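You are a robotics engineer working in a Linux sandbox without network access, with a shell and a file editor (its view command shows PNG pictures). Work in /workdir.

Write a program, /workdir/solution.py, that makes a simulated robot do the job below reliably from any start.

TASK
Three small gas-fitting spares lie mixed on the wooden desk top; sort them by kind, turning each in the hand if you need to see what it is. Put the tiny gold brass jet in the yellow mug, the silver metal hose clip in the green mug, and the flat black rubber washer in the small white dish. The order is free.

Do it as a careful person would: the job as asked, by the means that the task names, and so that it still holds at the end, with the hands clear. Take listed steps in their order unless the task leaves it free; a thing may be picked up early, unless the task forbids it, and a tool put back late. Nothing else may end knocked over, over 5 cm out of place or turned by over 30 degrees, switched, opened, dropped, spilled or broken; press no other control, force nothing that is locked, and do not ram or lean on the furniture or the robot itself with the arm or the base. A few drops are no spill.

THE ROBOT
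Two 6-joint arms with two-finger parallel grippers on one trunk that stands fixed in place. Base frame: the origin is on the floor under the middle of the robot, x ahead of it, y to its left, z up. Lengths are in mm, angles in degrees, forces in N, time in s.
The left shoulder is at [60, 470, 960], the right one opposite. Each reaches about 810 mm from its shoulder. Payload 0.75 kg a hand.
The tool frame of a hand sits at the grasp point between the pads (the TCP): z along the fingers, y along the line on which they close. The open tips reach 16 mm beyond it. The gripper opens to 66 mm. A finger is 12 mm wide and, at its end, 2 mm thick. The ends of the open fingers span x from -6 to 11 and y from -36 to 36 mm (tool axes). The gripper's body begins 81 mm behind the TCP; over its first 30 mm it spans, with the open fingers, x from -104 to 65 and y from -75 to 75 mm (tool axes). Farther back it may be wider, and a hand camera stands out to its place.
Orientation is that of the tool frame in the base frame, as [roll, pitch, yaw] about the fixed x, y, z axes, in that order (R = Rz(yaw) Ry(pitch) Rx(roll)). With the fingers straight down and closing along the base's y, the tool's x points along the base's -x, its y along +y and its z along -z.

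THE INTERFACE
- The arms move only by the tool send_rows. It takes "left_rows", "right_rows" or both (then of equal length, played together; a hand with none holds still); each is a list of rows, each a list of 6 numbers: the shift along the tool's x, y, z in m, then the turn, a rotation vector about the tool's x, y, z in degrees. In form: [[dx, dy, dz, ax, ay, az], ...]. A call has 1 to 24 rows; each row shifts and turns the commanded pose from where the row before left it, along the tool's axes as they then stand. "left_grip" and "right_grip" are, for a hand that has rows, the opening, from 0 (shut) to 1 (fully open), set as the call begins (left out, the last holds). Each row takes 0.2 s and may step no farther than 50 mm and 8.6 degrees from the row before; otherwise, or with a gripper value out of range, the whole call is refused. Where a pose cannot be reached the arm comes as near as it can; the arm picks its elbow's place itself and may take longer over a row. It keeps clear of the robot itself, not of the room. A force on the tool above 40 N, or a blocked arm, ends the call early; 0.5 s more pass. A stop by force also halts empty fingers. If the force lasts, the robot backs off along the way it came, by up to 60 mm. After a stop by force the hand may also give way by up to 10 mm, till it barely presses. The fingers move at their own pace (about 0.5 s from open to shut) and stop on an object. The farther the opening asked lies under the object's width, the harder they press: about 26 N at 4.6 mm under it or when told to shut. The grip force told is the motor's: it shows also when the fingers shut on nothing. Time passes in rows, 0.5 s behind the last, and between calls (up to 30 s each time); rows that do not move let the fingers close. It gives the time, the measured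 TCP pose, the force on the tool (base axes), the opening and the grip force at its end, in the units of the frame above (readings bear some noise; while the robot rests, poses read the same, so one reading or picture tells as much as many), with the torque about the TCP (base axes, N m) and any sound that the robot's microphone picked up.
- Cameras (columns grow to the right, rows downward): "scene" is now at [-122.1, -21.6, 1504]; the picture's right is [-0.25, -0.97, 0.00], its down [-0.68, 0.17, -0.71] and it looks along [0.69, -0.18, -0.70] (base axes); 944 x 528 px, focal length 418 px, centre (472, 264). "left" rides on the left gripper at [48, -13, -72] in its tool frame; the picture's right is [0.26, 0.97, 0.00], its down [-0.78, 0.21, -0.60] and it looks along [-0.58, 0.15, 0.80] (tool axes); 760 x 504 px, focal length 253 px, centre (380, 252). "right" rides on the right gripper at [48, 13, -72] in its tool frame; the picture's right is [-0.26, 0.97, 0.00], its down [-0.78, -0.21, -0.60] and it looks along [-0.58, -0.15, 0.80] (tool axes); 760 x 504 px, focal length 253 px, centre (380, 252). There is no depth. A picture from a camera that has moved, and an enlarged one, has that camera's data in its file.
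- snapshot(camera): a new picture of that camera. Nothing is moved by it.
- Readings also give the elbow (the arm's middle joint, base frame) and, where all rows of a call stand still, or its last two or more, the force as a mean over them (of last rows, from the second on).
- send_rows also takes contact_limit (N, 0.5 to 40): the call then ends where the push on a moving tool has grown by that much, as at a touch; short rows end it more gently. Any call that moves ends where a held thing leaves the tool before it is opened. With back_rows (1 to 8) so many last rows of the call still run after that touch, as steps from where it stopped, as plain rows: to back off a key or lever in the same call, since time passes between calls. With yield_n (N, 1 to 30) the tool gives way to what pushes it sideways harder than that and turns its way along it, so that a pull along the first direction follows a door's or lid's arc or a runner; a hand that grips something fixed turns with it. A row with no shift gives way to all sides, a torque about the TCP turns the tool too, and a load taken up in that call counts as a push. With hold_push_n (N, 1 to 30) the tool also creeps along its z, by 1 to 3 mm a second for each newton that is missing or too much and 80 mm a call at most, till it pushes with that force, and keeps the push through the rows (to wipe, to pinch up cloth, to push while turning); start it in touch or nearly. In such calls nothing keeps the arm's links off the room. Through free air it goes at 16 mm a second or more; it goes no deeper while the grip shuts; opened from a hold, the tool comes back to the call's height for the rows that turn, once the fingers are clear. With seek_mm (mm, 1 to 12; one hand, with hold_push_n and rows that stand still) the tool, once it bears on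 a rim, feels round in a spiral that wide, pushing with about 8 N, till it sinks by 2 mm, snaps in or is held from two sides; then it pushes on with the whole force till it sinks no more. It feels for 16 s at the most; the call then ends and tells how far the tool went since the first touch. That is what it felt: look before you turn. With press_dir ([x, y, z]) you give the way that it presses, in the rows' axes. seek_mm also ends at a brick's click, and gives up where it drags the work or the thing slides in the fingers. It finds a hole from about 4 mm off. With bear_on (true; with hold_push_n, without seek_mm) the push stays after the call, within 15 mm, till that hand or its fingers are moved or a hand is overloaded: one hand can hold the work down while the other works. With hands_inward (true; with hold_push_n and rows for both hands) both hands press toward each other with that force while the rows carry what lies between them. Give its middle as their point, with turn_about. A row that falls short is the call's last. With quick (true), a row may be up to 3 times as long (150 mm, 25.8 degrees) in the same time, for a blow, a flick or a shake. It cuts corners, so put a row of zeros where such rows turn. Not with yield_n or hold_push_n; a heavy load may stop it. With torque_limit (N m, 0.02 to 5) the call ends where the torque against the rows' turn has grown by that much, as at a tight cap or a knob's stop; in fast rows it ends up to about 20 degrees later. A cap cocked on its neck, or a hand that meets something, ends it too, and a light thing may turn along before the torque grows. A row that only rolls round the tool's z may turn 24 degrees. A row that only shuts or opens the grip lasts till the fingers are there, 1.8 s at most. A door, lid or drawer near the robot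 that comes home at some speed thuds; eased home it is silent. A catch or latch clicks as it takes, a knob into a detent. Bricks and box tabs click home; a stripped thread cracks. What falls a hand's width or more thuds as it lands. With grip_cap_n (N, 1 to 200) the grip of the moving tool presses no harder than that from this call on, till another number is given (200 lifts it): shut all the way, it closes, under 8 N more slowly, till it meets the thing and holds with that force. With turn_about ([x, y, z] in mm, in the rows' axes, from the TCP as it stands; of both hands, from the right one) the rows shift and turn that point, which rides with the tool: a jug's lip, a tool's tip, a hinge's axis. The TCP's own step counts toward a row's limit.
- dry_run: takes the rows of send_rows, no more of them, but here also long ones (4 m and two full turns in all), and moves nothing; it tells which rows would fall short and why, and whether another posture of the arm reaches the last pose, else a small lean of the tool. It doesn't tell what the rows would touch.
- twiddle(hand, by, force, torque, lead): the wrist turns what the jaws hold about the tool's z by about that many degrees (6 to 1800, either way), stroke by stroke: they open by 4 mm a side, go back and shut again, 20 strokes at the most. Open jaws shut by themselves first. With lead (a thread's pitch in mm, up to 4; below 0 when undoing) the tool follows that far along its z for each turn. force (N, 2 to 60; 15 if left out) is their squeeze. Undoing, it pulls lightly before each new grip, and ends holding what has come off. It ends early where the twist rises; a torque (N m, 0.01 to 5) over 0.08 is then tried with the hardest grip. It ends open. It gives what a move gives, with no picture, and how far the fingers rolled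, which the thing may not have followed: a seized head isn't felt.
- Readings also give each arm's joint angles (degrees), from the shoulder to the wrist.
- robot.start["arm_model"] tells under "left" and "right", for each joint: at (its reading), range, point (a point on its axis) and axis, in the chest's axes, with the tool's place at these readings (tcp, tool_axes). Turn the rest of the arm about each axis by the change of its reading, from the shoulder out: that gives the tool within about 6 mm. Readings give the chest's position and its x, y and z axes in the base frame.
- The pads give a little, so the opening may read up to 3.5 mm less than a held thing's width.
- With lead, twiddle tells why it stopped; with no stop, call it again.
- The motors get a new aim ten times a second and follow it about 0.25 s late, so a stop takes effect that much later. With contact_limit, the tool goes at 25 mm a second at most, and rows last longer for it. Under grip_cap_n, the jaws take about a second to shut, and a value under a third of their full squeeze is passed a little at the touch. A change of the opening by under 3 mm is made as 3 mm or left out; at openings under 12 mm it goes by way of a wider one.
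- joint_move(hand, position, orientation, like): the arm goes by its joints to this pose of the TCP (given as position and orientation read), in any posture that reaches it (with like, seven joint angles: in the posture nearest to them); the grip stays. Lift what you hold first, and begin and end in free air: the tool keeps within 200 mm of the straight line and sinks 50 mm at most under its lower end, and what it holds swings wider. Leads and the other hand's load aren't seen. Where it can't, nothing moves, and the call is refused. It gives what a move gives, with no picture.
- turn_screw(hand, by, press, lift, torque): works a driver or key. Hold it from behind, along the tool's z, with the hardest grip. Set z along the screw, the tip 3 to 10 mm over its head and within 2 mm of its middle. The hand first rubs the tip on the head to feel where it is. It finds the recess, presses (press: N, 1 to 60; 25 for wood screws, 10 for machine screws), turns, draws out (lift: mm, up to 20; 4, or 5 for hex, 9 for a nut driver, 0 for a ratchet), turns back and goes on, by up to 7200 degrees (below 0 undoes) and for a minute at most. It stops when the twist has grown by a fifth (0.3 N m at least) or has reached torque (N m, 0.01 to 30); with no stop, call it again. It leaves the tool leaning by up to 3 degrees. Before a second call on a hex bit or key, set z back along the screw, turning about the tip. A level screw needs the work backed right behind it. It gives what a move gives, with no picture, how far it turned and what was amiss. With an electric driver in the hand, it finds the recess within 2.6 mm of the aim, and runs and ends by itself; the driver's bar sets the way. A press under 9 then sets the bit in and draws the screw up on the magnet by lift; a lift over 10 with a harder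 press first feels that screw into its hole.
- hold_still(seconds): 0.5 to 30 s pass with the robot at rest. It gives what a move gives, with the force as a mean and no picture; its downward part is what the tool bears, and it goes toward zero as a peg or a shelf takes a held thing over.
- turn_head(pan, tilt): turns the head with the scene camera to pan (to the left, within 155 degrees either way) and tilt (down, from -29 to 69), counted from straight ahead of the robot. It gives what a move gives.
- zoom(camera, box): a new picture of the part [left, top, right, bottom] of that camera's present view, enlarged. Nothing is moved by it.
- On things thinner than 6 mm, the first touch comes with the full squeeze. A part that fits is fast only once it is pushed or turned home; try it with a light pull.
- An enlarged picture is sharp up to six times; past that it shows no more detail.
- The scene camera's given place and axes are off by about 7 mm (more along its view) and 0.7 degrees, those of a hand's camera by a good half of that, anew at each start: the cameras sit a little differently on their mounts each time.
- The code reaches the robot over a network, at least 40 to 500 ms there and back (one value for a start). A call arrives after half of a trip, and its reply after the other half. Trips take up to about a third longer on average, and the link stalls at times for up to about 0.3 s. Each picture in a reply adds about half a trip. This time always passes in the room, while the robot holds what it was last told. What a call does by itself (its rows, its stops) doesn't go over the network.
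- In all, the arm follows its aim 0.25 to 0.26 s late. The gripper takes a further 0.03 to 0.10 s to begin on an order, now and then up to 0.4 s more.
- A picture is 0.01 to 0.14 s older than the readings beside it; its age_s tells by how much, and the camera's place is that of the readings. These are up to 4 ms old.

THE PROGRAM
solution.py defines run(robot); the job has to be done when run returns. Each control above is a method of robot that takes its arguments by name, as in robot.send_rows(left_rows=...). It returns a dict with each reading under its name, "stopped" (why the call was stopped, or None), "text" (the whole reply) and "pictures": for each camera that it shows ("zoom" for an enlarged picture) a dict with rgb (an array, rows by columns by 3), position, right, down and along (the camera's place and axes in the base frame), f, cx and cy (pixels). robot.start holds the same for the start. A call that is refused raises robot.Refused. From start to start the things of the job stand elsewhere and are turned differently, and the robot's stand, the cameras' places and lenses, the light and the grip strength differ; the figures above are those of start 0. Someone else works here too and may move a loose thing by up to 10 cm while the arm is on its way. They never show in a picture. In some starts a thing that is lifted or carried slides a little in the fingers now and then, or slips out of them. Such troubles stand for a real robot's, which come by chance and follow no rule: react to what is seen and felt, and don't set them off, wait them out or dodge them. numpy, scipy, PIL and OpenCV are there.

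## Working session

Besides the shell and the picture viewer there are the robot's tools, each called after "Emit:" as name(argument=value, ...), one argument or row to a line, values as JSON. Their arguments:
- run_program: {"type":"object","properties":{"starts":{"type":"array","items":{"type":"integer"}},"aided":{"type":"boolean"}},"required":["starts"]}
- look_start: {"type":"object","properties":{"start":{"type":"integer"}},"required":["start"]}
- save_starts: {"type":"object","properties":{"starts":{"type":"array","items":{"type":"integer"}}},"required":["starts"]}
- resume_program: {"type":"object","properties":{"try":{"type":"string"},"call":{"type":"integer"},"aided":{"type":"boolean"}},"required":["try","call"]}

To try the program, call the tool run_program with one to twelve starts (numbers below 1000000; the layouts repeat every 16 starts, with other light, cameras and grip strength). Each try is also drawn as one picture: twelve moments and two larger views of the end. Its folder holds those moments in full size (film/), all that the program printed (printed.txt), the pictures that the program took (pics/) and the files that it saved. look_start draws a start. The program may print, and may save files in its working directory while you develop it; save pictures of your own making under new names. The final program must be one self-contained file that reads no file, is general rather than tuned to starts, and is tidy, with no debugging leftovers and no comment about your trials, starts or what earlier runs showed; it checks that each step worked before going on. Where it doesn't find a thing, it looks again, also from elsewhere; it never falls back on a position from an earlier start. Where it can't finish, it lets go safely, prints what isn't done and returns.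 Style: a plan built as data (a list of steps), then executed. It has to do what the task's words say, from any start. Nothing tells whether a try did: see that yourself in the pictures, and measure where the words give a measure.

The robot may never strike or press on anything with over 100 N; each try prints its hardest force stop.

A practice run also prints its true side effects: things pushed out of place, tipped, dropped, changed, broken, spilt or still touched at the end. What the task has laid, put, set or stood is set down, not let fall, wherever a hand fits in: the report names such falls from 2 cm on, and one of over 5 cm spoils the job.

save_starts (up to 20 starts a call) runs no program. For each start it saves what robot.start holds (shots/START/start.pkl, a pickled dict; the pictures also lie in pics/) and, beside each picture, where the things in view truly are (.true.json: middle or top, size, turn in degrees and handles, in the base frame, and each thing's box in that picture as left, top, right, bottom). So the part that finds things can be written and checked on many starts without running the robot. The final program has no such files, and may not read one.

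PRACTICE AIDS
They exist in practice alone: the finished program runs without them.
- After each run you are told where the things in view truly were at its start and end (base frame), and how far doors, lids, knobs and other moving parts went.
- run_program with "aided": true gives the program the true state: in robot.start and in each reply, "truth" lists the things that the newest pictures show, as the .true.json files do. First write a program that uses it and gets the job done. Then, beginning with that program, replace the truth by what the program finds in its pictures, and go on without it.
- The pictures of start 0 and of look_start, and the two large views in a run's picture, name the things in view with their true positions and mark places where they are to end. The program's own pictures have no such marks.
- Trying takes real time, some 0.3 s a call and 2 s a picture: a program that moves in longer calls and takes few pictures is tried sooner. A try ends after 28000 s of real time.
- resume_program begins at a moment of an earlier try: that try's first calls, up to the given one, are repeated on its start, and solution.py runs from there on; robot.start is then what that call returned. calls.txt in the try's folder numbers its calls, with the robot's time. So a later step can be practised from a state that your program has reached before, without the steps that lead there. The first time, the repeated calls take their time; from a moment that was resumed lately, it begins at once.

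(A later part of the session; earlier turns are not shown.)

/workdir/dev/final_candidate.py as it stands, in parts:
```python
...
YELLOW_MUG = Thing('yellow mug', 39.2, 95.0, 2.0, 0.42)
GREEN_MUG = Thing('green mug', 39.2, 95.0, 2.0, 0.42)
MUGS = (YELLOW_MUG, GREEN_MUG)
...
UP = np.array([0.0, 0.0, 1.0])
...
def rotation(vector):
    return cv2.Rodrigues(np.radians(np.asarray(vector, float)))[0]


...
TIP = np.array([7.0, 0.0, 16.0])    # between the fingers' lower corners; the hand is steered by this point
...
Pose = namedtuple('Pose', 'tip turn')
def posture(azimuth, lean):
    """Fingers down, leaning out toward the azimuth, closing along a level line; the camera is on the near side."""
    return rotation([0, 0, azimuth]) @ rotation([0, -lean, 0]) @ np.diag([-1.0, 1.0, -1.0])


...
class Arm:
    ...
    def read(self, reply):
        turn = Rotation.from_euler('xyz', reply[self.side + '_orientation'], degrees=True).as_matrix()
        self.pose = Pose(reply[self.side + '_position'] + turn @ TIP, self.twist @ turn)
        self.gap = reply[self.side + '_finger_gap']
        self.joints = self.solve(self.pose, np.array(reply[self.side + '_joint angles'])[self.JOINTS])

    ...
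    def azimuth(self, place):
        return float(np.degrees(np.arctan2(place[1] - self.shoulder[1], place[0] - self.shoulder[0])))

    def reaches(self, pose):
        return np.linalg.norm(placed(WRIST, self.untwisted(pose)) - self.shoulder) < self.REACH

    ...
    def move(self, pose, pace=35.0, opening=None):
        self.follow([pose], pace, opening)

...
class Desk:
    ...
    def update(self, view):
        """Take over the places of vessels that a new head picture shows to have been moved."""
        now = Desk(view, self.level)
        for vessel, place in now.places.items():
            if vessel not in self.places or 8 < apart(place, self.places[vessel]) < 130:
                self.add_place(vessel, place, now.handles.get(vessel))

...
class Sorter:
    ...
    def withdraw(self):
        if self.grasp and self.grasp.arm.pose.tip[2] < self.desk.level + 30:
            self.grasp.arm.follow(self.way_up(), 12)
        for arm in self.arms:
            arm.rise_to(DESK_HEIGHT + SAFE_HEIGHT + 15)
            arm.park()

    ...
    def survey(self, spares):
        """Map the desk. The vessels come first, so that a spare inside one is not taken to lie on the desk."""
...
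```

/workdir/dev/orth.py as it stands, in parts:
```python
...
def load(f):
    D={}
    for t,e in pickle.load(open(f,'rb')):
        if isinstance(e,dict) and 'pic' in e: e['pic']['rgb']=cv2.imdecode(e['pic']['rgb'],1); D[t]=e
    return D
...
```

Emit:
run_program(
  starts=[400,401,402,403,404,405,406,407,408,409],
)

```text
start 400: the program ran to its end; ended at 209 s after 136 calls; force stops 0; side effects: none; picture: runs/031_start400/film.png
truly, at the start (base frame, mm): brass jet middle [421.0, -99.0, 806.0], turned 18.0 degrees; mug middle [608.0, -40.0, 847.0], turned 0.0 degrees; hose clip middle [421.0, -176.0, 804.0], turned 116.0 degrees; mug middle [569.0, -158.0, 847.0], turned 91.0 degrees; gas washer middle [418.0, 3.0, 801.0], turned 108.0 degrees; small dish middle [518.0, 68.0, 818.0], turned 84.0 degrees; calculator equals key middle [518.0, 202.0, 825.0], slid to -0.0 (shut 0.0, open 3.0); calculator zero key middle [516.0, 231.0, 825.0], slid to -0.0 (shut 0.0, open 3.0); calculator plus key middle [549.0, 175.0, 825.0], slid to -0.0 (shut 0.0, open 3.0); calculator nine key middle [547.0, 204.0, 825.0], slid to -0.0 (shut 0.0, open 3.0); calculator clear key middle [514.0, 259.0, 825.0], slid to -0.0 (shut 0.0, open 3.0); calculator eight key middle [545.0, 233.0, 825.0], slid to -0.0 (shut 0.0, open 3.0); calculator minus key middle [578.0, 177.0, 825.0], slid to -0.0 (shut 0.0, open 3.0); gas receipt middle [530.0, -300.0, 800.0], its own corners [[469.0, -360.0, 800.0], [567.0, -378.0, 800.0], [591.0, -240.0, 800.0], [493.0, -222.0, 800.0]], 100% lying open; calculator six key middle [575.0, 206.0, 825.0], slid to -0.0 (shut 0.0, open 3.0); calculator seven key middle [543.0, 261.0, 825.0], slid to -0.0 (shut 0.0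, open 3.0)
truly, at the end (base frame, mm): mug middle [608.0, -40.0, 847.0], turned 0.0 degrees; mug middle [569.0, -158.0, 847.0], turned 91.0 degrees; gas washer middle [501.0, 64.0, 805.0], turned -177.0 degrees; small dish middle [518.0, 68.0, 818.0], turned 84.0 degrees; calculator clear key middle [514.0, 259.0, 825.0], slid to -0.0 (shut 0.0, open 3.0); calculator zero key middle [516.0, 231.0, 825.0], slid to -0.0 (shut 0.0, open 3.0); calculator equals key middle [518.0, 202.0, 825.0], slid to -0.0 (shut 0.0, open 3.0); calculator seven key middle [543.0, 261.0, 825.0], slid to -0.0 (shut 0.0, open 3.0); garlic roll middle [508.0, -491.0, 823.0]; gas receipt middle [530.0, -300.0, 800.0], its own corners [[469.0, -360.0, 800.0], [567.0, -378.0, 800.0], [591.0, -240.0, 800.0], [493.0, -222.0, 800.0]], 100% lying open; calculator eight key middle [545.0, 233.0, 825.0], slid to -0.0 (shut 0.0, open 3.0); calculator nine key middle [547.0, 204.0, 825.0], slid to -0.0 (shut 0.0, open 3.0); calculator four key middle [571.0, 264.0, 825.0], slid to -0.0 (shut 0.0, open 3.0); calculator five key middle [573.0, 235.0, 825.0], slid to -0.0 (shut 0.0, open 3.0); calculator plus key middle [549.0, 175.0, 825.0], slid to -0.0 (shut 0.0, open 3.0); calculator six key middle [575.0, 206.0, 825.0], slid to -0.0 (shut 0.0, open 3.0)
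truly, parts that move: calculator equals key slides from 0 (shut) to 3 (open) mm: -0 at the start, -0 to -0 on the way, -0 at the end; calculator zero key slides from 0 (shut) to 3 (open) mm: -0 at the start, -0 to -0 on the way, -0 at the end; calculator plus key slides from 0 (shut) to 3 (open) mm: -0 at the start, -0 to -0 on the way, -0 at the end; calculator nine key slides from 0 (shut) to 3 (open) mm: -0 at the start, -0 to -0 on the way, -0 at the end; calculator clear key slides from 0 (shut) to 3 (open) mm: -0 at the start, -0 to -0 on the way, -0 at the end; calculator eight key slides from 0 (shut) to 3 (open) mm: -0 at the start, -0 to -0 on the way, -0 at the end; calculator minus key slides from 0 (shut) to 3 (open) mm: -0 at the start, -0 to -0 on the way, -0 at the end; calculator six key slides from 0 (shut) to 3 (open) mm: -0 at the start, -0 to -0 on the way, -0 at the end
rubber washer: it slipped out of the fingers
Done: rubber washer into the white dish
Done: brass jet into the yellow mug
Done: hose clip into the green mug

start 401: the program ran to its end; ended at 197 s after 129 calls; force stops 0; side effects: none; picture: runs/031_start401/film.png
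truly, at the start (base frame, mm): brass jet middle [422.0, -88.0, 806.0], turned -92.0 degrees; mug middle [608.0, -40.0, 847.0], turned 0.0 degrees; hose clip middle [484.0, -68.0, 804.0], turned -1.0 degrees; mug middle [497.0, -155.0, 847.0], turned 172.0 degrees; gas washer middle [468.0, 113.0, 801.0], turned -8.0 degrees; small dish middle [543.0, 80.0, 818.0], turned 179.0 degrees; calculator equals key middle [518.0, 201.0, 825.0], slid to -0.0 (shut 0.0, open 3.0); gas receipt middle [530.0, -300.0, 800.0], its own corners [[469.0, -360.0, 800.0], [567.0, -378.0, 800.0], [591.0, -240.0, 800.0], [493.0, -222.0, 800.0]], 100% lying open; calculator zero key middle [516.0, 230.0, 825.0], slid to -0.0 (shut 0.0, open 3.0); calculator clear key middle [514.0, 259.0, 825.0], slid to -0.0 (shut 0.0, open 3.0); calculator plus key middle [549.0, 175.0, 825.0], slid to -0.0 (shut 0.0, open 3.0); calculator nine key middle [547.0, 204.0, 825.0], slid to -0.0 (shut 0.0, open 3.0); calculator eight key middle [545.0, 232.0, 825.0], slid to -0.0 (shut 0.0, open 3.0); calculator seven key middle [543.0, 261.0, 825.0], slid to -0.0 (shut 0.0, open 3.0); calculator minus key middle [578.0, 177.0, 825.0], slid to -0.0 (shut 0.0, open 3.0); calculator six key middle [576.0, 206.0, 825.0], slid to -0.0 (shut 0.0, open 3.0)
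truly, at the end (base frame, mm): mug middle [608.0, -40.0, 847.0], turned 0.0 degrees; hose clip middle [520.0, -155.0, 811.0], turned 48.0 degrees; mug middle [497.0, -155.0, 847.0], turned 172.0 degrees; gas washer middle [541.0, 82.0, 805.0], turned -7.0 degrees; small dish middle [543.0, 80.0, 818.0], turned 179.0 degrees; calculator clear key middle [514.0, 259.0, 825.0], slid to -0.0 (shut 0.0, open 3.0); calculator zero key middle [516.0, 230.0, 825.0], slid to -0.0 (shut 0.0, open 3.0); garlic roll middle [508.0, -491.0, 823.0]; gas receipt middle [530.0, -300.0, 800.0], its own corners [[469.0, -360.0, 800.0], [567.0, -378.0, 800.0], [591.0, -240.0, 800.0], [493.0, -222.0, 800.0]], 100% lying open; calculator equals key middle [518.0, 201.0, 825.0], slid to -0.0 (shut 0.0, open 3.0); calculator seven key middle [543.0, 261.0, 825.0], slid to -0.0 (shut 0.0, open 3.0); calculator eight key middle [545.0, 232.0, 825.0], slid to -0.0 (shut 0.0, open 3.0); calculator nine key middle [547.0, 204.0, 825.0], slid to -0.0 (shut 0.0, open 3.0); calculator four key middle [571.0, 263.0, 825.0], slid to -0.0 (shut 0.0, open 3.0); calculator five key middle [574.0, 234.0, 825.0], slid to -0.0 (shut 0.0, open 3.0); calculator plus key middle [549.0, 175.0, 825.0], slid to -0.0 (shut 0.0, open 3.0)
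truly, parts that move: calculator equals key slides from 0 (shut) to 3 (open) mm: -0 at the start, -0 to -0 on the way, -0 at the end; calculator zero key slides from 0 (shut) to 3 (open) mm: -0 at the start, -0 to -0 on the way, -0 at the end; calculator clear key slides from 0 (shut) to 3 (open) mm: -0 at the start, -0 to -0 on the way, -0 at the end; calculator plus key slides from 0 (shut) to 3 (open) mm: -0 at the start, -0 to -0 on the way, -0 at the end; calculator nine key slides from 0 (shut) to 3 (open) mm: -0 at the start, -0 to -0 on the way, -0 at the end; calculator eight key slides from 0 (shut) to 3 (open) mm: -0 at the start, -0 to -0 on the way, -0 at the end; calculator seven key slides from 0 (shut) to 3 (open) mm: -0 at the start, -0 to -0 on the way, -0 at the end; calculator minus key slides from 0 (shut) to 3 (open) mm: -0 at the start, -0 to -0 on the way, -0 at the end
Done: rubber washer into the white dish
Done: brass jet into the yellow mug
Done: hose clip into the green mug

start 402: the program ran to its end; ended at 213 s after 156 calls; force stops 0; side effects: none; picture: runs/031_start402/film.png
truly, at the start (base frame, mm): brass jet middle [421.0, -126.0, 806.0], turned 81.0 degrees; mug middle [608.0, -40.0, 847.0], turned 0.0 degrees; hose clip middle [416.0, -221.0, 804.0], turned -66.0 degrees; mug middle [598.0, -150.0, 847.0], turned 0.0 degrees; gas washer middle [426.0, 140.0, 801.0], turned -4.0 degrees; small dish middle [471.0, 59.0, 818.0], turned 161.0 degrees; calculator equals key middle [518.0, 202.0, 825.0], slid to -0.0 (shut 0.0, open 3.0); gas receipt middle [530.0, -300.0, 800.0], its own corners [[469.0, -360.0, 800.0], [567.0, -378.0, 800.0], [591.0, -240.0, 800.0], [493.0, -222.0, 800.0]],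 100% lying open; calculator zero key middle [516.0, 231.0, 825.0], slid to -0.0 (shut 0.0, open 3.0); calculator plus key middle [549.0, 175.0, 825.0], slid to -0.0 (shut 0.0, open 3.0); calculator clear key middle [514.0, 259.0, 825.0], slid to -0.0 (shut 0.0, open 3.0); calculator nine key middle [547.0, 204.0, 825.0], slid to -0.0 (shut 0.0, open 3.0); calculator eight key middle [545.0, 233.0, 825.0], slid to -0.0 (shut 0.0, open 3.0); calculator minus key middle [578.0, 177.0, 825.0], slid to -0.0 (shut 0.0, open 3.0); calculator seven key middle [543.0, 261.0, 825.0], slid to -0.0 (shut 0.0, open 3.0); calculator six key middle [575.0, 206.0, 825.0], slid to -0.0 (shut 0.0, open 3.0)
truly, at the end (base frame, mm): brass jet middle [586.0, -57.0, 814.0], turned 60.0 degrees; mug middle [608.0, -40.0, 847.0], turned 0.0 degrees; hose clip middle [588.0, -144.0, 811.0], turned -45.0 degrees; mug middle [598.0, -150.0, 847.0], turned 0.0 degrees; gas washer middle [476.0, 55.0, 805.0], turned -26.0 degrees; small dish middle [471.0, 59.0, 818.0], turned 161.0 degrees; calculator clear key middle [514.0, 259.0, 825.0], slid to -0.0 (shut 0.0, open 3.0); calculator zero key middle [516.0, 231.0, 825.0], slid to -0.0 (shut 0.0, open 3.0); garlic roll middle [508.0, -491.0, 823.0]; calculator equals key middle [518.0, 202.0, 825.0], slid to -0.0 (shut 0.0, open 3.0); gas receipt middle [530.0, -300.0, 800.0], its own corners [[469.0, -360.0, 800.0], [567.0, -378.0, 800.0], [591.0, -240.0, 800.0], [493.0, -222.0, 800.0]], 100% lying open; calculator seven key middle [543.0, 261.0, 825.0], slid to -0.0 (shut 0.0, open 3.0); calculator eight key middle [545.0, 233.0, 825.0], slid to -0.0 (shut 0.0, open 3.0); calculator nine key middle [547.0, 204.0, 825.0], slid to -0.0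 (shut 0.0, open 3.0); calculator four key middle [571.0, 264.0, 825.0], slid to -0.0 (shut 0.0, open 3.0); calculator five key middle [573.0, 235.0, 825.0], slid to -0.0 (shut 0.0, open 3.0)
truly, parts that move: calculator equals key slides from 0 (shut) to 3 (open) mm: -0 at the start, -0 to -0 on the way, -0 at the end; calculator zero key slides from 0 (shut) to 3 (open) mm: -0 at the start, -0 to -0 on the way, -0 at the end; calculator plus key slides from 0 (shut) to 3 (open) mm: -0 at the start, -0 to -0 on the way, -0 at the end; calculator clear key slides from 0 (shut) to 3 (open) mm: -0 at the start, -0 to -0 on the way, -0 at the end; calculator nine key slides from 0 (shut) to 3 (open) mm: -0 at the start, -0 to -0 on the way, -0 at the end; calculator eight key slides from 0 (shut) to 3 (open) mm: -0 at the start, -0 to -0 on the way, -0 at the end; calculator minus key slides from 0 (shut) to 3 (open) mm: -0 at the start, -0 to -0 on the way, -0 at the end; calculator seven key slides from 0 (shut) to 3 (open) mm: -0 at the start, -0 to -0 on the way, -0 at the end
rubber washer: it slipped out of the fingers
hose clip: the hand camera does not show it
Done: rubber washer into the white dish
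Done: brass jet into the yellow mug
Done: hose clip into the green mug

start 403: the program ran to its end; ended at 166 s after 127 calls; force stops 0; side effects: none; picture: runs/031_start403/film.png
truly, at the start (base frame, mm): brass jet middle [504.0, -225.0, 806.0], turned 92.0 degrees; mug middle [587.0, -41.0, 847.0], turned 94.0 degrees; hose clip middle [493.0, -167.0, 804.0], turned 61.0 degrees; mug middle [598.0, -200.0, 847.0], turned 0.0 degrees; gas washer middle [425.0, -116.0, 801.0], turned -5.0 degrees; small dish middle [469.0, 8.0, 818.0], turned 31.0 degrees; gas receipt middle [530.0, -350.0, 800.0], its own corners [[469.0, -410.0, 800.0], [567.0, -428.0, 800.0], [591.0, -290.0, 800.0], [493.0, -272.0, 800.0]], 100% lying open; calculator equals key middle [518.0, 151.0, 825.0], slid to -0.0 (shut 0.0, open 3.0); calculator zero key middle [516.0, 180.0, 825.0], slid to -0.0 (shut 0.0, open 3.0); garlic roll middle [508.0, -541.0, 823.0]; calculator plus key middle [549.0, 125.0, 825.0], slid to -0.0 (shut 0.0, open 3.0); calculator clear key middle [514.0, 209.0, 825.0], slid to -0.0 (shut 0.0, open 3.0); calculator nine key middle [547.0, 154.0, 825.0], slid to -0.0 (shut 0.0, open 3.0); calculator eight key middle [545.0, 182.0, 825.0], slid to -0.0 (shut 0.0, open 3.0); calculator minus key middle [578.0, 127.0, 825.0], slid to -0.0 (shut 0.0, open 3.0); garlic roll middle [579.0, -519.0, 823.0]
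truly, at the end (base frame, mm): mug middle [587.0, -41.0, 847.0], turned 94.0 degrees; mug middle [598.0, -200.0, 847.0], turned 0.0 degrees; gas washer middle [469.0, 11.0, 805.0], turned -1.0 degrees; small dish middle [469.0, 8.0, 818.0], turned 31.0 degrees; calculator clear key middle [514.0, 209.0, 825.0], slid to -0.0 (shut 0.0, open 3.0); calculator zero key middle [516.0, 180.0, 825.0], slid to -0.0 (shut 0.0, open 3.0); gas receipt middle [530.0, -350.0, 800.0], its own corners [[469.0, -410.0, 800.0], [567.0, -428.0, 800.0], [591.0, -290.0, 800.0], [493.0, -272.0, 800.0]], 100% lying open; calculator seven key middle [543.0, 211.0, 825.0], slid to -0.0 (shut 0.0, open 3.0); calculator equals key middle [518.0, 151.0, 825.0], slid to -0.0 (shut 0.0, open 3.0); calculator eight key middle [545.0, 182.0, 825.0], slid to -0.0 (shut 0.0, open 3.0); garlic roll middle [508.0, -541.0, 823.0]; calculator four key middle [571.0, 213.0, 825.0], slid to -0.0 (shut 0.0, open 3.0); calculator nine key middle [547.0, 154.0, 825.0], slid to -0.0 (shut 0.0, open 3.0); calculator five key middle [573.0, 184.0, 825.0], slid to -0.0 (shut 0.0, open 3.0); calculator plus key middle [549.0, 125.0, 825.0], slid to -0.0 (shut 0.0, open 3.0); calculator one key middle [600.0, 215.0, 825.0], slid to -0.0 (shut 0.0, open 3.0)
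truly, parts that move: calculator equals key slides from 0 (shut) to 3 (open) mm: -0 at the start, -0 to -0 on the way, -0 at the end; calculator zero key slides from 0 (shut) to 3 (open) mm: -0 at the start, -0 to -0 on the way, -0 at the end; calculator plus key slides from 0 (shut) to 3 (open) mm: -0 at the start, -0 to -0 on the way, -0 at the end; calculator clear key slides from 0 (shut) to 3 (open) mm: -0 at the start, -0 to -0 on the way, -0 at the end; calculator nine key slides from 0 (shut) to 3 (open) mm: -0 at the start, -0 to -0 on the way, -0 at the end; calculator eight key slides from 0 (shut) to 3 (open) mm: -0 at the start, -0 to -0 on the way, -0 at the end; calculator minus key slides from 0 (shut) to 3 (open) mm: -0 at the start, -0 to -0 on the way, -0 at the end; calculator seven key slides from 0 (shut) to 3 (open) mm: -0 at the start, -0 to -0 on the way, -0 at the end
Done: rubber washer into the white dish
Done: brass jet into the yellow mug
Done: hose clip into the green mug

start 404: the program ran to its end; ended at 182 s after 140 calls; force stops 0; side effects: none; picture: runs/031_start404/film.png
truly, at the start (base frame, mm): brass jet middle [494.0, -52.0, 806.0], turned 117.0 degrees; mug middle [608.0, -40.0, 847.0], turned 0.0 degrees; hose clip middle [425.0, -248.0, 804.0], turned 56.0 degrees; mug middle [598.0, -150.0, 847.0], turned 0.0 degrees; gas washer middle [452.0, 131.0, 801.0], turned 158.0 degrees; small dish middle [560.0, 70.0, 818.0], turned -90.0 degrees; calculator equals key middle [518.0, 202.0, 825.0], slid to -0.0 (shut 0.0, open 3.0); calculator zero key middle [516.0, 231.0, 825.0], slid to -0.0 (shut 0.0, open 3.0); calculator clear key middle [514.0, 259.0, 825.0], slid to -0.0 (shut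 0.0, open 3.0); calculator plus key middle [549.0, 175.0, 825.0], slid to -0.0 (shut 0.0, open 3.0); calculator nine key middle [547.0, 204.0, 825.0], slid to -0.0 (shut 0.0, open 3.0); calculator eight key middle [545.0, 233.0, 825.0], slid to -0.0 (shut 0.0, open 3.0); calculator seven key middle [543.0, 261.0, 825.0], slid to -0.0 (shut 0.0, open 3.0); calculator minus key middle [578.0, 177.0, 825.0], slid to -0.0 (shut 0.0, open 3.0); calculator six key middle [575.0, 206.0, 825.0], slid to -0.0 (shut 0.0, open 3.0); calculator five key middle [573.0, 235.0, 825.0], slid to -0.0 (shut 0.0, open 3.0)
truly, at the end (base frame, mm): brass jet middle [595.0, -38.0, 812.0], turned -93.0 degrees; mug middle [608.0, -40.0, 847.0], turned 0.0 degrees; mug middle [598.0, -150.0, 847.0], turned 0.0 degrees; gas washer middle [562.0, 70.0, 805.0], turned 161.0 degrees; small dish middle [560.0, 70.0, 818.0], turned -90.0 degrees; calculator clear key middle [514.0, 259.0, 825.0], slid to -0.0 (shut 0.0, open 3.0); calculator zero key middle [516.0, 231.0, 825.0], slid to -0.0 (shut 0.0, open 3.0); garlic roll middle [508.0, -491.0, 823.0]; gas receipt middle [530.0, -300.0, 800.0], its own corners [[469.0, -360.0, 800.0], [567.0, -378.0, 800.0], [591.0, -240.0, 800.0], [493.0, -222.0, 800.0]], 100% lying open; calculator equals key middle [518.0, 202.0, 825.0], slid to -0.0 (shut 0.0, open 3.0); calculator seven key middle [543.0, 261.0, 825.0], slid to -0.0 (shut 0.0, open 3.0); calculator eight key middle [545.0, 233.0, 825.0], slid to -0.0 (shut 0.0, open 3.0); calculator nine key middle [547.0, 204.0, 825.0], slid to -0.0 (shut 0.0, open 3.0); calculator four key middle [571.0, 264.0, 825.0], slid to -0.0 (shut 0.0, open 3.0); calculator five key middle [573.0, 235.0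, 825.0], slid to -0.0 (shut 0.0, open 3.0); calculator plus key middle [549.0, 175.0, 825.0], slid to -0.0 (shut 0.0, open 3.0)
truly, parts that move: calculator equals key slides from 0 (shut) to 3 (open) mm: -0 at the start, -0 to -0 on the way, -0 at the end; calculator zero key slides from 0 (shut) to 3 (open) mm: -0 at the start, -0 to -0 on the way, -0 at the end; calculator clear key slides from 0 (shut) to 3 (open) mm: -0 at the start, -0 to -0 on the way, -0 at the end; calculator plus key slides from 0 (shut) to 3 (open) mm: -0 at the start, -0 to -0 on the way, -0 at the end; calculator nine key slides from 0 (shut) to 3 (open) mm: -0 at the start, -0 to -0 on the way, -0 at the end; calculator eight key slides from 0 (shut) to 3 (open) mm: -0 at the start, -0 to -0 on the way, -0 at the end; calculator seven key slides from 0 (shut) to 3 (open) mm: -0 at the start, -0 to -0 on the way, -0 at the end; calculator minus key slides from 0 (shut) to 3 (open) mm: -0 at the start, -0 to -0 on the way, -0 at the end
Done: rubber washer into the white dish
Done: brass jet into the yellow mug
Done: hose clip into the green mug

start 405: the program ran to its end; ended at 204 s after 136 calls; force stops 0; side effects: none; picture: runs/031_start405/film.png
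truly, at the start (base frame, mm): brass jet middle [478.0, -11.0, 806.0], turned -26.0 degrees; mug middle [608.0, -40.0, 847.0], turned 0.0 degrees; hose clip middle [415.0, -95.0, 804.0], turned -32.0 degrees; mug middle [598.0, -150.0, 847.0], turned 0.0 degrees; gas washer middle [477.0, 57.0, 801.0], turned -43.0 degrees; small dish middle [560.0, 70.0, 818.0], turned -90.0 degrees; calculator equals key middle [518.0, 202.0, 825.0], slid to -0.0 (shut 0.0, open 3.0); calculator zero key middle [516.0, 231.0, 825.0], slid to -0.0 (shut 0.0, open 3.0); calculator plus key middle [549.0, 175.0, 825.0], slid to -0.0 (shut 0.0, open 3.0); calculator clear key middle [514.0, 259.0, 825.0], slid to -0.0 (shut 0.0, open 3.0); calculator nine key middle [547.0, 204.0, 825.0], slid to -0.0 (shut 0.0, open 3.0); calculator eight key middle [545.0, 233.0, 825.0], slid to -0.0 (shut 0.0, open 3.0); calculator seven key middle [543.0, 261.0, 825.0], slid to -0.0 (shut 0.0, open 3.0); calculator minus key middle [578.0, 177.0, 825.0], slid to -0.0 (shut 0.0, open 3.0); calculator six key middle [575.0, 206.0, 825.0], slid to -0.0 (shut 0.0, open 3.0); gas receipt middle [530.0, -300.0, 800.0], its own corners [[469.0, -360.0, 800.0], [567.0, -378.0, 800.0], [591.0, -240.0, 800.0], [493.0, -222.0, 800.0]], 100% lying open
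truly, at the end (base frame, mm): brass jet middle [580.0, -53.0, 813.0], turned -130.0 degrees; mug middle [608.0, -40.0, 847.0], turned 0.0 degrees; mug middle [598.0, -150.0, 847.0], turned 0.0 degrees; gas washer middle [562.0, 68.0, 805.0], turned -64.0 degrees; small dish middle [560.0, 70.0, 818.0], turned -90.0 degrees; calculator clear key middle [514.0, 259.0, 825.0], slid to -0.0 (shut 0.0, open 3.0); calculator zero key middle [516.0, 231.0, 825.0], slid to -0.0 (shut 0.0, open 3.0); calculator equals key middle [518.0, 202.0, 825.0], slid to -0.0 (shut 0.0, open 3.0); calculator seven key middle [543.0, 261.0, 825.0], slid to -0.0 (shut 0.0, open 3.0); calculator eight key middle [545.0, 233.0, 825.0], slid to -0.0 (shut 0.0, open 3.0); gas receipt middle [530.0, -300.0, 800.0], its own corners [[469.0, -360.0, 800.0], [567.0, -378.0, 800.0], [591.0, -240.0, 800.0], [493.0, -222.0, 800.0]], 100% lying open; garlic roll middle [508.0, -491.0, 823.0]; calculator nine key middle [547.0, 204.0, 825.0], slid to -0.0 (shut 0.0, open 3.0); calculator four key middle [571.0, 264.0, 825.0], slid to -0.0 (shut 0.0, open 3.0); calculator five key middle [573.0, 235.0, 825.0], slid to -0.0 (shut 0.0, open 3.0); calculator plus key middle [549.0, 175.0, 825.0], slid to -0.0 (shut 0.0, open 3.0)
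truly, parts that move: calculator equals key slides from 0 (shut) to 3 (open) mm: -0 at the start, -0 to -0 on the way, -0 at the end; calculator zero key slides from 0 (shut) to 3 (open) mm: -0 at the start, -0 to -0 on the way, -0 at the end; calculator plus key slides from 0 (shut) to 3 (open) mm: -0 at the start, -0 to -0 on the way, -0 at the end; calculator clear key slides from 0 (shut) to 3 (open) mm: -0 at the start, -0 to -0 on the way, -0 at the end; calculator nine key slides from 0 (shut) to 3 (open) mm: -0 at the start, -0 to -0 on the way, -0 at the end; calculator eight key slides from 0 (shut) to 3 (open) mm: -0 at the start, -0 to -0 on the way, -0 at the end; calculator seven key slides from 0 (shut) to 3 (open) mm: -0 at the start, -0 to -0 on the way, -0 at the end; calculator minus key slides from 0 (shut) to 3 (open) mm: -0 at the start, -0 to -0 on the way, -0 at the end
Done: rubber washer into the white dish
Done: brass jet into the yellow mug
Done: hose clip into the green mug

start 406: the program ran to its end; ended at 189 s after 152 calls; force stops 0; side effects: none; picture: runs/031_start406/film.png
truly, at the start (base frame, mm): brass jet middle [483.0, 33.0, 806.0], turned 178.0 degrees; mug middle [569.0, -33.0, 847.0], turned 179.0 degrees; hose clip middle [481.0, -169.0, 804.0], turned 92.0 degrees; mug middle [576.0, -154.0, 847.0], turned 180.0 degrees; gas washer middle [442.0, 124.0, 801.0], turned -135.0 degrees; small dish middle [560.0, 70.0, 818.0], turned -90.0 degrees; calculator equals key middle [518.0, 201.0, 825.0], slid to -0.0 (shut 0.0, open 3.0); calculator zero key middle [516.0, 230.0, 825.0], slid to -0.0 (shut 0.0, open 3.0); calculator plus key middle [549.0, 175.0, 825.0], slid to -0.0 (shut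 0.0, open 3.0); calculator clear key middle [514.0, 259.0, 825.0], slid to -0.0 (shut 0.0, open 3.0); calculator nine key middle [547.0, 204.0, 825.0], slid to -0.0 (shut 0.0, open 3.0); calculator eight key middle [545.0, 232.0, 825.0], slid to -0.0 (shut 0.0, open 3.0); calculator minus key middle [578.0, 177.0, 825.0], slid to -0.0 (shut 0.0, open 3.0); calculator seven key middle [543.0, 261.0, 825.0], slid to -0.0 (shut 0.0, open 3.0); calculator six key middle [576.0, 206.0, 825.0], slid to -0.0 (shut 0.0, open 3.0); calculator five key middle [574.0, 234.0, 825.0], slid to -0.0 (shut 0.0, open 3.0)
truly, at the end (base frame, mm): mug middle [569.0, -33.0, 847.0], turned 179.0 degrees; mug middle [576.0, -154.0, 847.0], turned 180.0 degrees; gas washer middle [563.0, 68.0, 805.0], turned -136.0 degrees; small dish middle [560.0, 70.0, 818.0], turned -90.0 degrees; calculator clear key middle [514.0, 259.0, 825.0], slid to -0.0 (shut 0.0, open 3.0); calculator zero key middle [516.0, 230.0, 825.0], slid to -0.0 (shut 0.0, open 3.0); garlic roll middle [508.0, -491.0, 823.0]; calculator seven key middle [543.0, 261.0, 825.0], slid to -0.0 (shut 0.0, open 3.0); calculator equals key middle [518.0, 201.0, 825.0], slid to -0.0 (shut 0.0, open 3.0); gas receipt middle [530.0, -300.0, 800.0], its own corners [[469.0, -360.0, 800.0], [567.0, -378.0, 800.0], [591.0, -240.0, 800.0], [493.0, -222.0, 800.0]], 100% lying open; calculator eight key middle [545.0, 232.0, 825.0], slid to -0.0 (shut 0.0, open 3.0); calculator nine key middle [547.0, 204.0, 825.0], slid to -0.0 (shut 0.0, open 3.0); calculator four key middle [571.0, 263.0, 825.0], slid to -0.0 (shut 0.0, open 3.0); calculator five key middle [574.0, 234.0, 825.0], slid to -0.0 (shut 0.0, open 3.0); calculator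 plus key middle [549.0, 175.0, 825.0], slid to -0.0 (shut 0.0, open 3.0); calculator six key middle [576.0, 206.0, 825.0], slid to -0.0 (shut 0.0, open 3.0)
truly, parts that move: calculator equals key slides from 0 (shut) to 3 (open) mm: -0 at the start, -0 to -0 on the way, -0 at the end; calculator zero key slides from 0 (shut) to 3 (open) mm: -0 at the start, -0 to -0 on the way, -0 at the end; calculator plus key slides from 0 (shut) to 3 (open) mm: -0 at the start, -0 to -0 on the way, -0 at the end; calculator clear key slides from 0 (shut) to 3 (open) mm: -0 at the start, -0 to -0 on the way, -0 at the end; calculator nine key slides from 0 (shut) to 3 (open) mm: -0 at the start, -0 to -0 on the way, -0 at the end; calculator eight key slides from 0 (shut) to 3 (open) mm: -0 at the start, -0 to -0 on the way, -0 at the end; calculator minus key slides from 0 (shut) to 3 (open) mm: -0 at the start, -0 to -0 on the way, -0 at the end; calculator seven key slides from 0 (shut) to 3 (open) mm: -0 at the start, -0 to -0 on the way, -0 at the end
rubber washer: the hand camera does not show it
Done: rubber washer into the white dish
Done: brass jet into the yellow mug
Done: hose clip into the green mug

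start 407: the program ran to its end; ended at 181 s after 130 calls; force stops 0; side effects: none; picture: runs/031_start407/film.png
truly, at the start (base frame, mm): brass jet middle [480.0, -151.0, 806.0], turned 83.0 degrees; mug middle [608.0, -40.0, 847.0], turned 0.0 degrees; hose clip middle [502.0, -83.0, 804.0], turned 63.0 degrees; mug middle [598.0, -150.0, 847.0], turned 0.0 degrees; gas washer middle [483.0, 75.0, 801.0], turned 40.0 degrees; small dish middle [560.0, 70.0, 818.0], turned -90.0 degrees; calculator equals key middle [518.0, 202.0, 825.0], slid to -0.0 (shut 0.0, open 3.0); calculator zero key middle [516.0, 231.0, 825.0], slid to -0.0 (shut 0.0, open 3.0); calculator plus key middle [549.0, 175.0, 825.0], slid to -0.0 (shut 0.0, open 3.0); gas receipt middle [530.0, -300.0, 800.0], its own corners [[469.0, -360.0, 800.0], [567.0, -378.0, 800.0], [591.0, -240.0, 800.0], [493.0, -222.0, 800.0]], 100% lying open; calculator nine key middle [547.0, 204.0, 825.0], slid to -0.0 (shut 0.0, open 3.0); calculator clear key middle [514.0, 259.0, 825.0], slid to -0.0 (shut 0.0, open 3.0); calculator eight key middle [545.0, 233.0, 825.0], slid to -0.0 (shut 0.0, open 3.0); calculator minus key middle [578.0, 177.0, 825.0], slid to -0.0 (shut 0.0, open 3.0); calculator seven key middle [543.0, 261.0, 825.0], slid to -0.0 (shut 0.0, open 3.0); calculator six key middle [575.0, 206.0, 825.0], slid to -0.0 (shut 0.0, open 3.0)
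truly, at the end (base frame, mm): brass jet middle [591.0, -28.0, 813.0], turned -65.0 degrees; mug middle [608.0, -40.0, 847.0], turned 0.0 degrees; hose clip middle [587.0, -143.0, 811.0], turned 91.0 degrees; mug middle [598.0, -150.0, 847.0], turned 0.0 degrees; gas washer middle [561.0, 69.0, 805.0], turned 18.0 degrees; small dish middle [560.0, 70.0, 818.0], turned -90.0 degrees; calculator clear key middle [514.0, 259.0, 825.0], slid to -0.0 (shut 0.0, open 3.0); calculator zero key middle [516.0, 231.0, 825.0], slid to -0.0 (shut 0.0, open 3.0); calculator seven key middle [543.0, 261.0, 825.0], slid to -0.0 (shut 0.0, open 3.0); calculator equals key middle [518.0, 202.0, 825.0], slid to -0.0 (shut 0.0, open 3.0); gas receipt middle [530.0, -300.0, 800.0], its own corners [[469.0, -360.0, 800.0], [567.0, -378.0, 800.0], [591.0, -240.0, 800.0], [493.0, -222.0, 800.0]], 100% lying open; garlic roll middle [508.0, -491.0, 823.0]; calculator eight key middle [545.0, 233.0, 825.0], slid to -0.0 (shut 0.0, open 3.0); calculator nine key middle [547.0, 204.0, 825.0], slid to -0.0 (shut 0.0, open 3.0); calculator four key middle [571.0, 264.0, 825.0], slid to -0.0 (shut 0.0, open 3.0); calculator five key middle [573.0, 235.0, 825.0], slid to -0.0 (shut 0.0, open 3.0)
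truly, parts that move: calculator equals key slides from 0 (shut) to 3 (open) mm: -0 at the start, -0 to -0 on the way, -0 at the end; calculator zero key slides from 0 (shut) to 3 (open) mm: -0 at the start, -0 to -0 on the way, -0 at the end; calculator plus key slides from 0 (shut) to 3 (open) mm: -0 at the start, -0 to -0 on the way, -0 at the end; calculator nine key slides from 0 (shut) to 3 (open) mm: -0 at the start, -0 to -0 on the way, -0 at the end; calculator clear key slides from 0 (shut) to 3 (open) mm: -0 at the start, -0 to -0 on the way, -0 at the end; calculator eight key slides from 0 (shut) to 3 (open) mm: -0 at the start, -0 to -0 on the way, -0 at the end; calculator minus key slides from 0 (shut) to 3 (open) mm: -0 at the start, -0 to -0 on the way, -0 at the end; calculator seven key slides from 0 (shut) to 3 (open) mm: -0 at the start, -0 to -0 on the way, -0 at the end
Done: rubber washer into the white dish
Done: brass jet into the yellow mug
Done: hose clip into the green mug

start 408: the program ran to its end; ended at 184 s after 144 calls; force stops 0; side effects: none; picture: runs/031_start408/film.png
truly, at the start (base frame, mm): brass jet middle [412.0, -145.0, 806.0], turned -47.0 degrees; mug middle [608.0, -40.0, 847.0], turned 0.0 degrees; hose clip middle [486.0, -153.0, 804.0], turned -120.0 degrees; mug middle [598.0, -150.0, 847.0], turned 0.0 degrees; gas washer middle [470.0, 57.0, 801.0], turned 98.0 degrees; small dish middle [560.0, 70.0, 818.0], turned -90.0 degrees; calculator equals key middle [518.0, 202.0, 825.0], slid to -0.0 (shut 0.0, open 3.0); calculator zero key middle [516.0, 231.0, 825.0], slid to -0.0 (shut 0.0, open 3.0); calculator plus key middle [549.0, 175.0, 825.0], slid to -0.0 (shut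 0.0, open 3.0); calculator clear key middle [514.0, 259.0, 825.0], slid to -0.0 (shut 0.0, open 3.0); calculator nine key middle [547.0, 204.0, 825.0], slid to -0.0 (shut 0.0, open 3.0); calculator eight key middle [545.0, 233.0, 825.0], slid to -0.0 (shut 0.0, open 3.0); calculator minus key middle [578.0, 177.0, 825.0], slid to -0.0 (shut 0.0, open 3.0); calculator seven key middle [543.0, 261.0, 825.0], slid to -0.0 (shut 0.0, open 3.0); calculator six key middle [575.0, 206.0, 825.0], slid to -0.0 (shut 0.0, open 3.0); calculator five key middle [573.0, 235.0, 825.0], slid to -0.0 (shut 0.0, open 3.0)
truly, at the end (base frame, mm): mug middle [608.0, -40.0, 847.0], turned 0.0 degrees; hose clip middle [627.0, -160.0, 811.0], turned -135.0 degrees; mug middle [639.0, -167.0, 847.0], turned 0.0 degrees; gas washer middle [563.0, 71.0, 805.0], turned 76.0 degrees; small dish middle [560.0, 70.0, 818.0], turned -90.0 degrees; calculator clear key middle [514.0, 259.0, 825.0], slid to -0.0 (shut 0.0, open 3.0); calculator zero key middle [516.0, 231.0, 825.0], slid to -0.0 (shut 0.0, open 3.0); garlic roll middle [508.0, -491.0, 823.0]; gas receipt middle [530.0, -300.0, 800.0], its own corners [[469.0, -360.0, 800.0], [567.0, -378.0, 800.0], [591.0, -240.0, 800.0], [493.0, -222.0, 800.0]], 100% lying open; calculator equals key middle [518.0, 202.0, 825.0], slid to -0.0 (shut 0.0, open 3.0); calculator seven key middle [543.0, 261.0, 825.0], slid to -0.0 (shut 0.0, open 3.0); calculator eight key middle [545.0, 233.0, 825.0], slid to -0.0 (shut 0.0, open 3.0); calculator nine key middle [547.0, 204.0, 825.0], slid to -0.0 (shut 0.0, open 3.0); calculator four key middle [571.0, 264.0, 825.0], slid to -0.0 (shut 0.0, open 3.0); calculator five key middle [573.0, 235.0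, 825.0], slid to -0.0 (shut 0.0, open 3.0); calculator plus key middle [549.0, 175.0, 825.0], slid to -0.0 (shut 0.0, open 3.0)
truly, parts that move: calculator equals key slides from 0 (shut) to 3 (open) mm: -0 at the start, -0 to -0 on the way, -0 at the end; calculator zero key slides from 0 (shut) to 3 (open) mm: -0 at the start, -0 to -0 on the way, -0 at the end; calculator plus key slides from 0 (shut) to 3 (open) mm: -0 at the start, -0 to -0 on the way, -0 at the end; calculator clear key slides from 0 (shut) to 3 (open) mm: -0 at the start, -0 to -0 on the way, -0 at the end; calculator nine key slides from 0 (shut) to 3 (open) mm: -0 at the start, -0 to -0 on the way, -0 at the end; calculator eight key slides from 0 (shut) to 3 (open) mm: -0 at the start, -0 to -0 on the way, -0 at the end; calculator minus key slides from 0 (shut) to 3 (open) mm: -0 at the start, -0 to -0 on the way, -0 at the end; calculator seven key slides from 0 (shut) to 3 (open) mm: -0 at the start, -0 to -0 on the way, -0 at the end
hose clip: something on the desk was moved
Done: rubber washer into the white dish
Done: brass jet into the yellow mug
Done: hose clip into the green mug

start 409: the program ran to its end; ended at 374 s after 263 calls; force stops 0; side effects: none; picture: runs/031_start409/film.png
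truly, at the start (base frame, mm): brass jet middle [493.0, 89.0, 806.0], turned -136.0 degrees; mug middle [608.0, -40.0, 847.0], turned 0.0 degrees; hose clip middle [492.0, -161.0, 804.0], turned 124.0 degrees; mug middle [598.0, -150.0, 847.0], turned 0.0 degrees; gas washer middle [486.0, 11.0, 801.0], turned 160.0 degrees; small dish middle [573.0, 65.0, 818.0], turned 2.0 degrees; calculator equals key middle [518.0, 202.0, 825.0], slid to -0.0 (shut 0.0, open 3.0); calculator zero key middle [516.0, 231.0, 825.0], slid to -0.0 (shut 0.0, open 3.0); calculator plus key middle [549.0, 175.0, 825.0], slid to -0.0 (shut 0.0, open 3.0); gas receipt middle [530.0, -300.0, 800.0], its own corners [[469.0, -360.0, 800.0], [567.0, -378.0, 800.0], [591.0, -240.0, 800.0], [493.0, -222.0, 800.0]], 100% lying open; calculator nine key middle [547.0, 204.0, 825.0], slid to -0.0 (shut 0.0, open 3.0); calculator clear key middle [514.0, 259.0, 825.0], slid to -0.0 (shut 0.0, open 3.0); calculator eight key middle [545.0, 233.0, 825.0], slid to -0.0 (shut 0.0, open 3.0); calculator minus key middle [578.0, 177.0, 825.0], slid to -0.0 (shut 0.0, open 3.0); calculator seven key middle [543.0, 261.0, 825.0], slid to -0.0 (shut 0.0, open 3.0); calculator six key middle [575.0, 206.0, 825.0], slid to -0.0 (shut 0.0, open 3.0)
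truly, at the end (base frame, mm): mug middle [608.0, -40.0, 847.0], turned 0.0 degrees; mug middle [598.0, -150.0, 847.0], turned 0.0 degrees; gas washer middle [575.0, 61.0, 805.0], turned 144.0 degrees; small dish middle [573.0, 65.0, 818.0], turned 3.0 degrees; calculator clear key middle [514.0, 259.0, 825.0], slid to -0.0 (shut 0.0, open 3.0); calculator zero key middle [516.0, 231.0, 825.0], slid to -0.0 (shut 0.0, open 3.0); calculator seven key middle [543.0, 261.0, 825.0], slid to -0.0 (shut 0.0, open 3.0); calculator equals key middle [518.0, 202.0, 825.0], slid to -0.0 (shut 0.0, open 3.0); calculator eight key middle [545.0, 233.0, 825.0], slid to -0.0 (shut 0.0, open 3.0); garlic roll middle [508.0, -491.0, 823.0]; gas receipt middle [530.0, -300.0, 800.0], its own corners [[469.0, -360.0, 800.0], [567.0, -378.0, 800.0], [591.0, -240.0, 800.0], [493.0, -222.0, 800.0]], 100% lying open; calculator nine key middle [547.0, 204.0, 825.0], slid to -0.0 (shut 0.0, open 3.0); calculator four key middle [571.0, 264.0, 825.0], slid to -0.0 (shut 0.0, open 3.0); calculator five key middle [573.0, 235.0, 825.0], slid to -0.0 (shut 0.0, open 3.0); calculator plus key middle [549.0, 175.0, 825.0], slid to -0.0 (shut 0.0, open 3.0); calculator six key middle [575.0, 206.0, 825.0], slid to -0.0 (shut 0.0, open 3.0)
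truly, parts that move: calculator equals key slides from 0 (shut) to 3 (open) mm: -0 at the start, -0 to -0 on the way, -0 at the end; calculator zero key slides from 0 (shut) to 3 (open) mm: -0 at the start, -0 to -0 on the way, -0 at the end; calculator plus key slides from 0 (shut) to 3 (open) mm: -0 at the start, -0 to -0 on the way, -0 at the end; calculator nine key slides from 0 (shut) to 3 (open) mm: -0 at the start, -0 to -0 on the way, -0 at the end; calculator clear key slides from 0 (shut) to 3 (open) mm: -0 at the start, -0 to -0 on the way, -0 at the end; calculator eight key slides from 0 (shut) to 3 (open) mm: -0 at the start, -0 to -0 on the way, -0 at the end; calculator minus key slides from 0 (shut) to 3 (open) mm: -0 at the start, -0 to -0 on the way, -0 at the end; calculator seven key slides from 0 (shut) to 3 (open) mm: -0 at the start, -0 to -0 on the way, -0 at the end
rubber washer: the hand camera does not show it
brass jet: it was put down for the other hand
rubber washer: the fingers did not close on it
Done: rubber washer into the white dish
Done: brass jet into the yellow mug
Done: hose clip into the green mug
```

View /workdir/runs/031_start400/film.png

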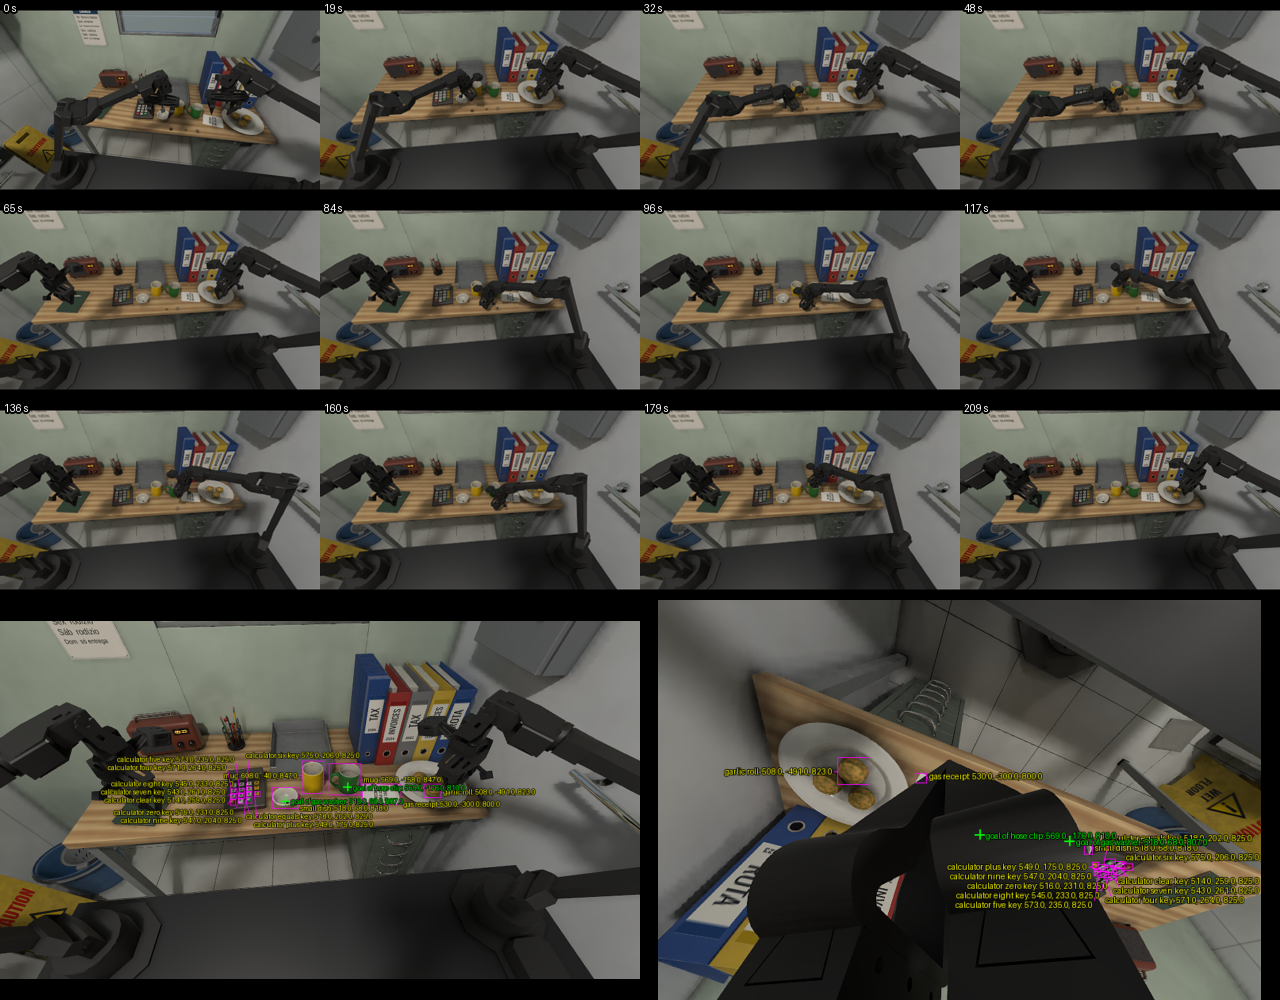

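```bash
cd /workdir; cat dev/mkresume.py; tail -4 runs/031_start400/calls.txt | cut -c1-200; ls runs/031_start400 runs/031_start400/pics | head -30; for r in runs/031_*; do echo $r $(tail -1 $r/calls.txt | cut -c1-40); done
```

```text
# append a shim so that solution.py can start from a resumed moment
import sys,pickle
L=pickle.load(open(f'/workdir/runs/{sys.argv[1]}/log.pkl','rb'))['log'][0][2]
open('/workdir/solution.py','a').write('''
_run0 = _run
def _run(robot):
    start = dict(robot.start, arm_model=%r, pictures={})
    for cam in ('scene', 'left', 'right'):
        r = robot.snapshot(camera=cam); start['pictures'].update(r['pictures']); start.update({k: v for k, v in r.items() if k != 'pictures'})
    robot.start = start
    _run0(robot)
''' % (L['arm_model'],))
133 202.9 s send_rows
134 203.2 s zoom
135 207.9 s send_rows
136 208.2 s zoom
runs/031_start400:
calls.txt
film
film.png
pics
printed.txt
solution.py

runs/031_start400/pics:
000_left.json
000_left.png
000_right.json
000_right.png
000_scene.json
000_scene.png
007_scene.json
007_scene.png
008_zoom.json
008_zoom.png
009_zoom.json
009_zoom.png
012_zoom.json
012_zoom.png
013_zoom.json
013_zoom.png
015_zoom.json
015_zoom.png
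016_zoom.json
016_zoom.png
019_zoom.json
runs/031_start400 136 208.2 s zoom
runs/031_start401 129 196.4 s zoom
runs/031_start402 156 212.5 s zoom
runs/031_start403 127 166.3 s zoom
runs/031_start404 140 181.8 s zoom
runs/031_start405 136 204.0 s zoom
runs/031_start406 152 188.7 s zoom
runs/031_start407 130 181.0 s zoom
runs/031_start408 144 183.6 s zoom
runs/031_start409 263 373.8 s zoom
```

```bash
cd /workdir; cat > dev/mkcheck.py <<'E'
# temporary program: from the end of a try, look into both mugs and print where the jet and the clip truly are
import pickle
model=pickle.load(open('/workdir/runs/030_start203/log.pkl','rb'))['log'][0][2]['arm_model']
open('/workdir/solution.py','w').write(open('/workdir/dev/final_candidate.py').read()+'''

def run(robot):
    start = dict(robot.start, arm_model=%r, pictures={})
    for cam in ('scene', 'left', 'right'):
        r = robot.snapshot(camera=cam); start['pictures'].update(r['pictures']); start.update({k: v for k, v in r.items() if k != 'pictures'})
    robot.start = start
    s = Sorter(robot); s.withdraw(); s.survey([])
    arm, seen = s.arms[1], {}
    for mug in MUGS:
        eye = s.desk.places[mug] + UP * 215
        az = arm.azimuth(eye)
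        for lean in range(5, 70, 2):
            turn = posture(az, lean) @ rotation([0, 0, -85])
            pose = Pose(eye - turn @ (arm.lens.place - TIP), turn)
            if arm.reaches(pose): break
        arm.move(pose, 25, opening=66)
        r = robot.snapshot(camera='right')
        cv2.imwrite('look_%%s.png' %% mug.name.split()[0], r['pictures']['right']['rgb'][..., ::-1])
        for t in r.get('truth', []):
            if t['name'] in ('brass jet', 'hose clip'): seen[t['name']] = t['centre']
    print('CHECK', seen, 'yellow', s.desk.places[YELLOW_MUG].round(), 'green', s.desk.places[GREEN_MUG].round())
''' % (model,))
E
python3 dev/mkcheck.py; tail -5 solution.py | cut -c1-150
```

```text
        r = robot.snapshot(camera='right')
        cv2.imwrite('look_%s.png' % mug.name.split()[0], r['pictures']['right']['rgb'][..., ::-1])
        for t in r.get('truth', []):
            if t['name'] in ('brass jet', 'hose clip'): seen[t['name']] = t['centre']
    print('CHECK', seen, 'yellow', s.desk.places[YELLOW_MUG].round(), 'green', s.desk.places[GREEN_MUG].round())
```

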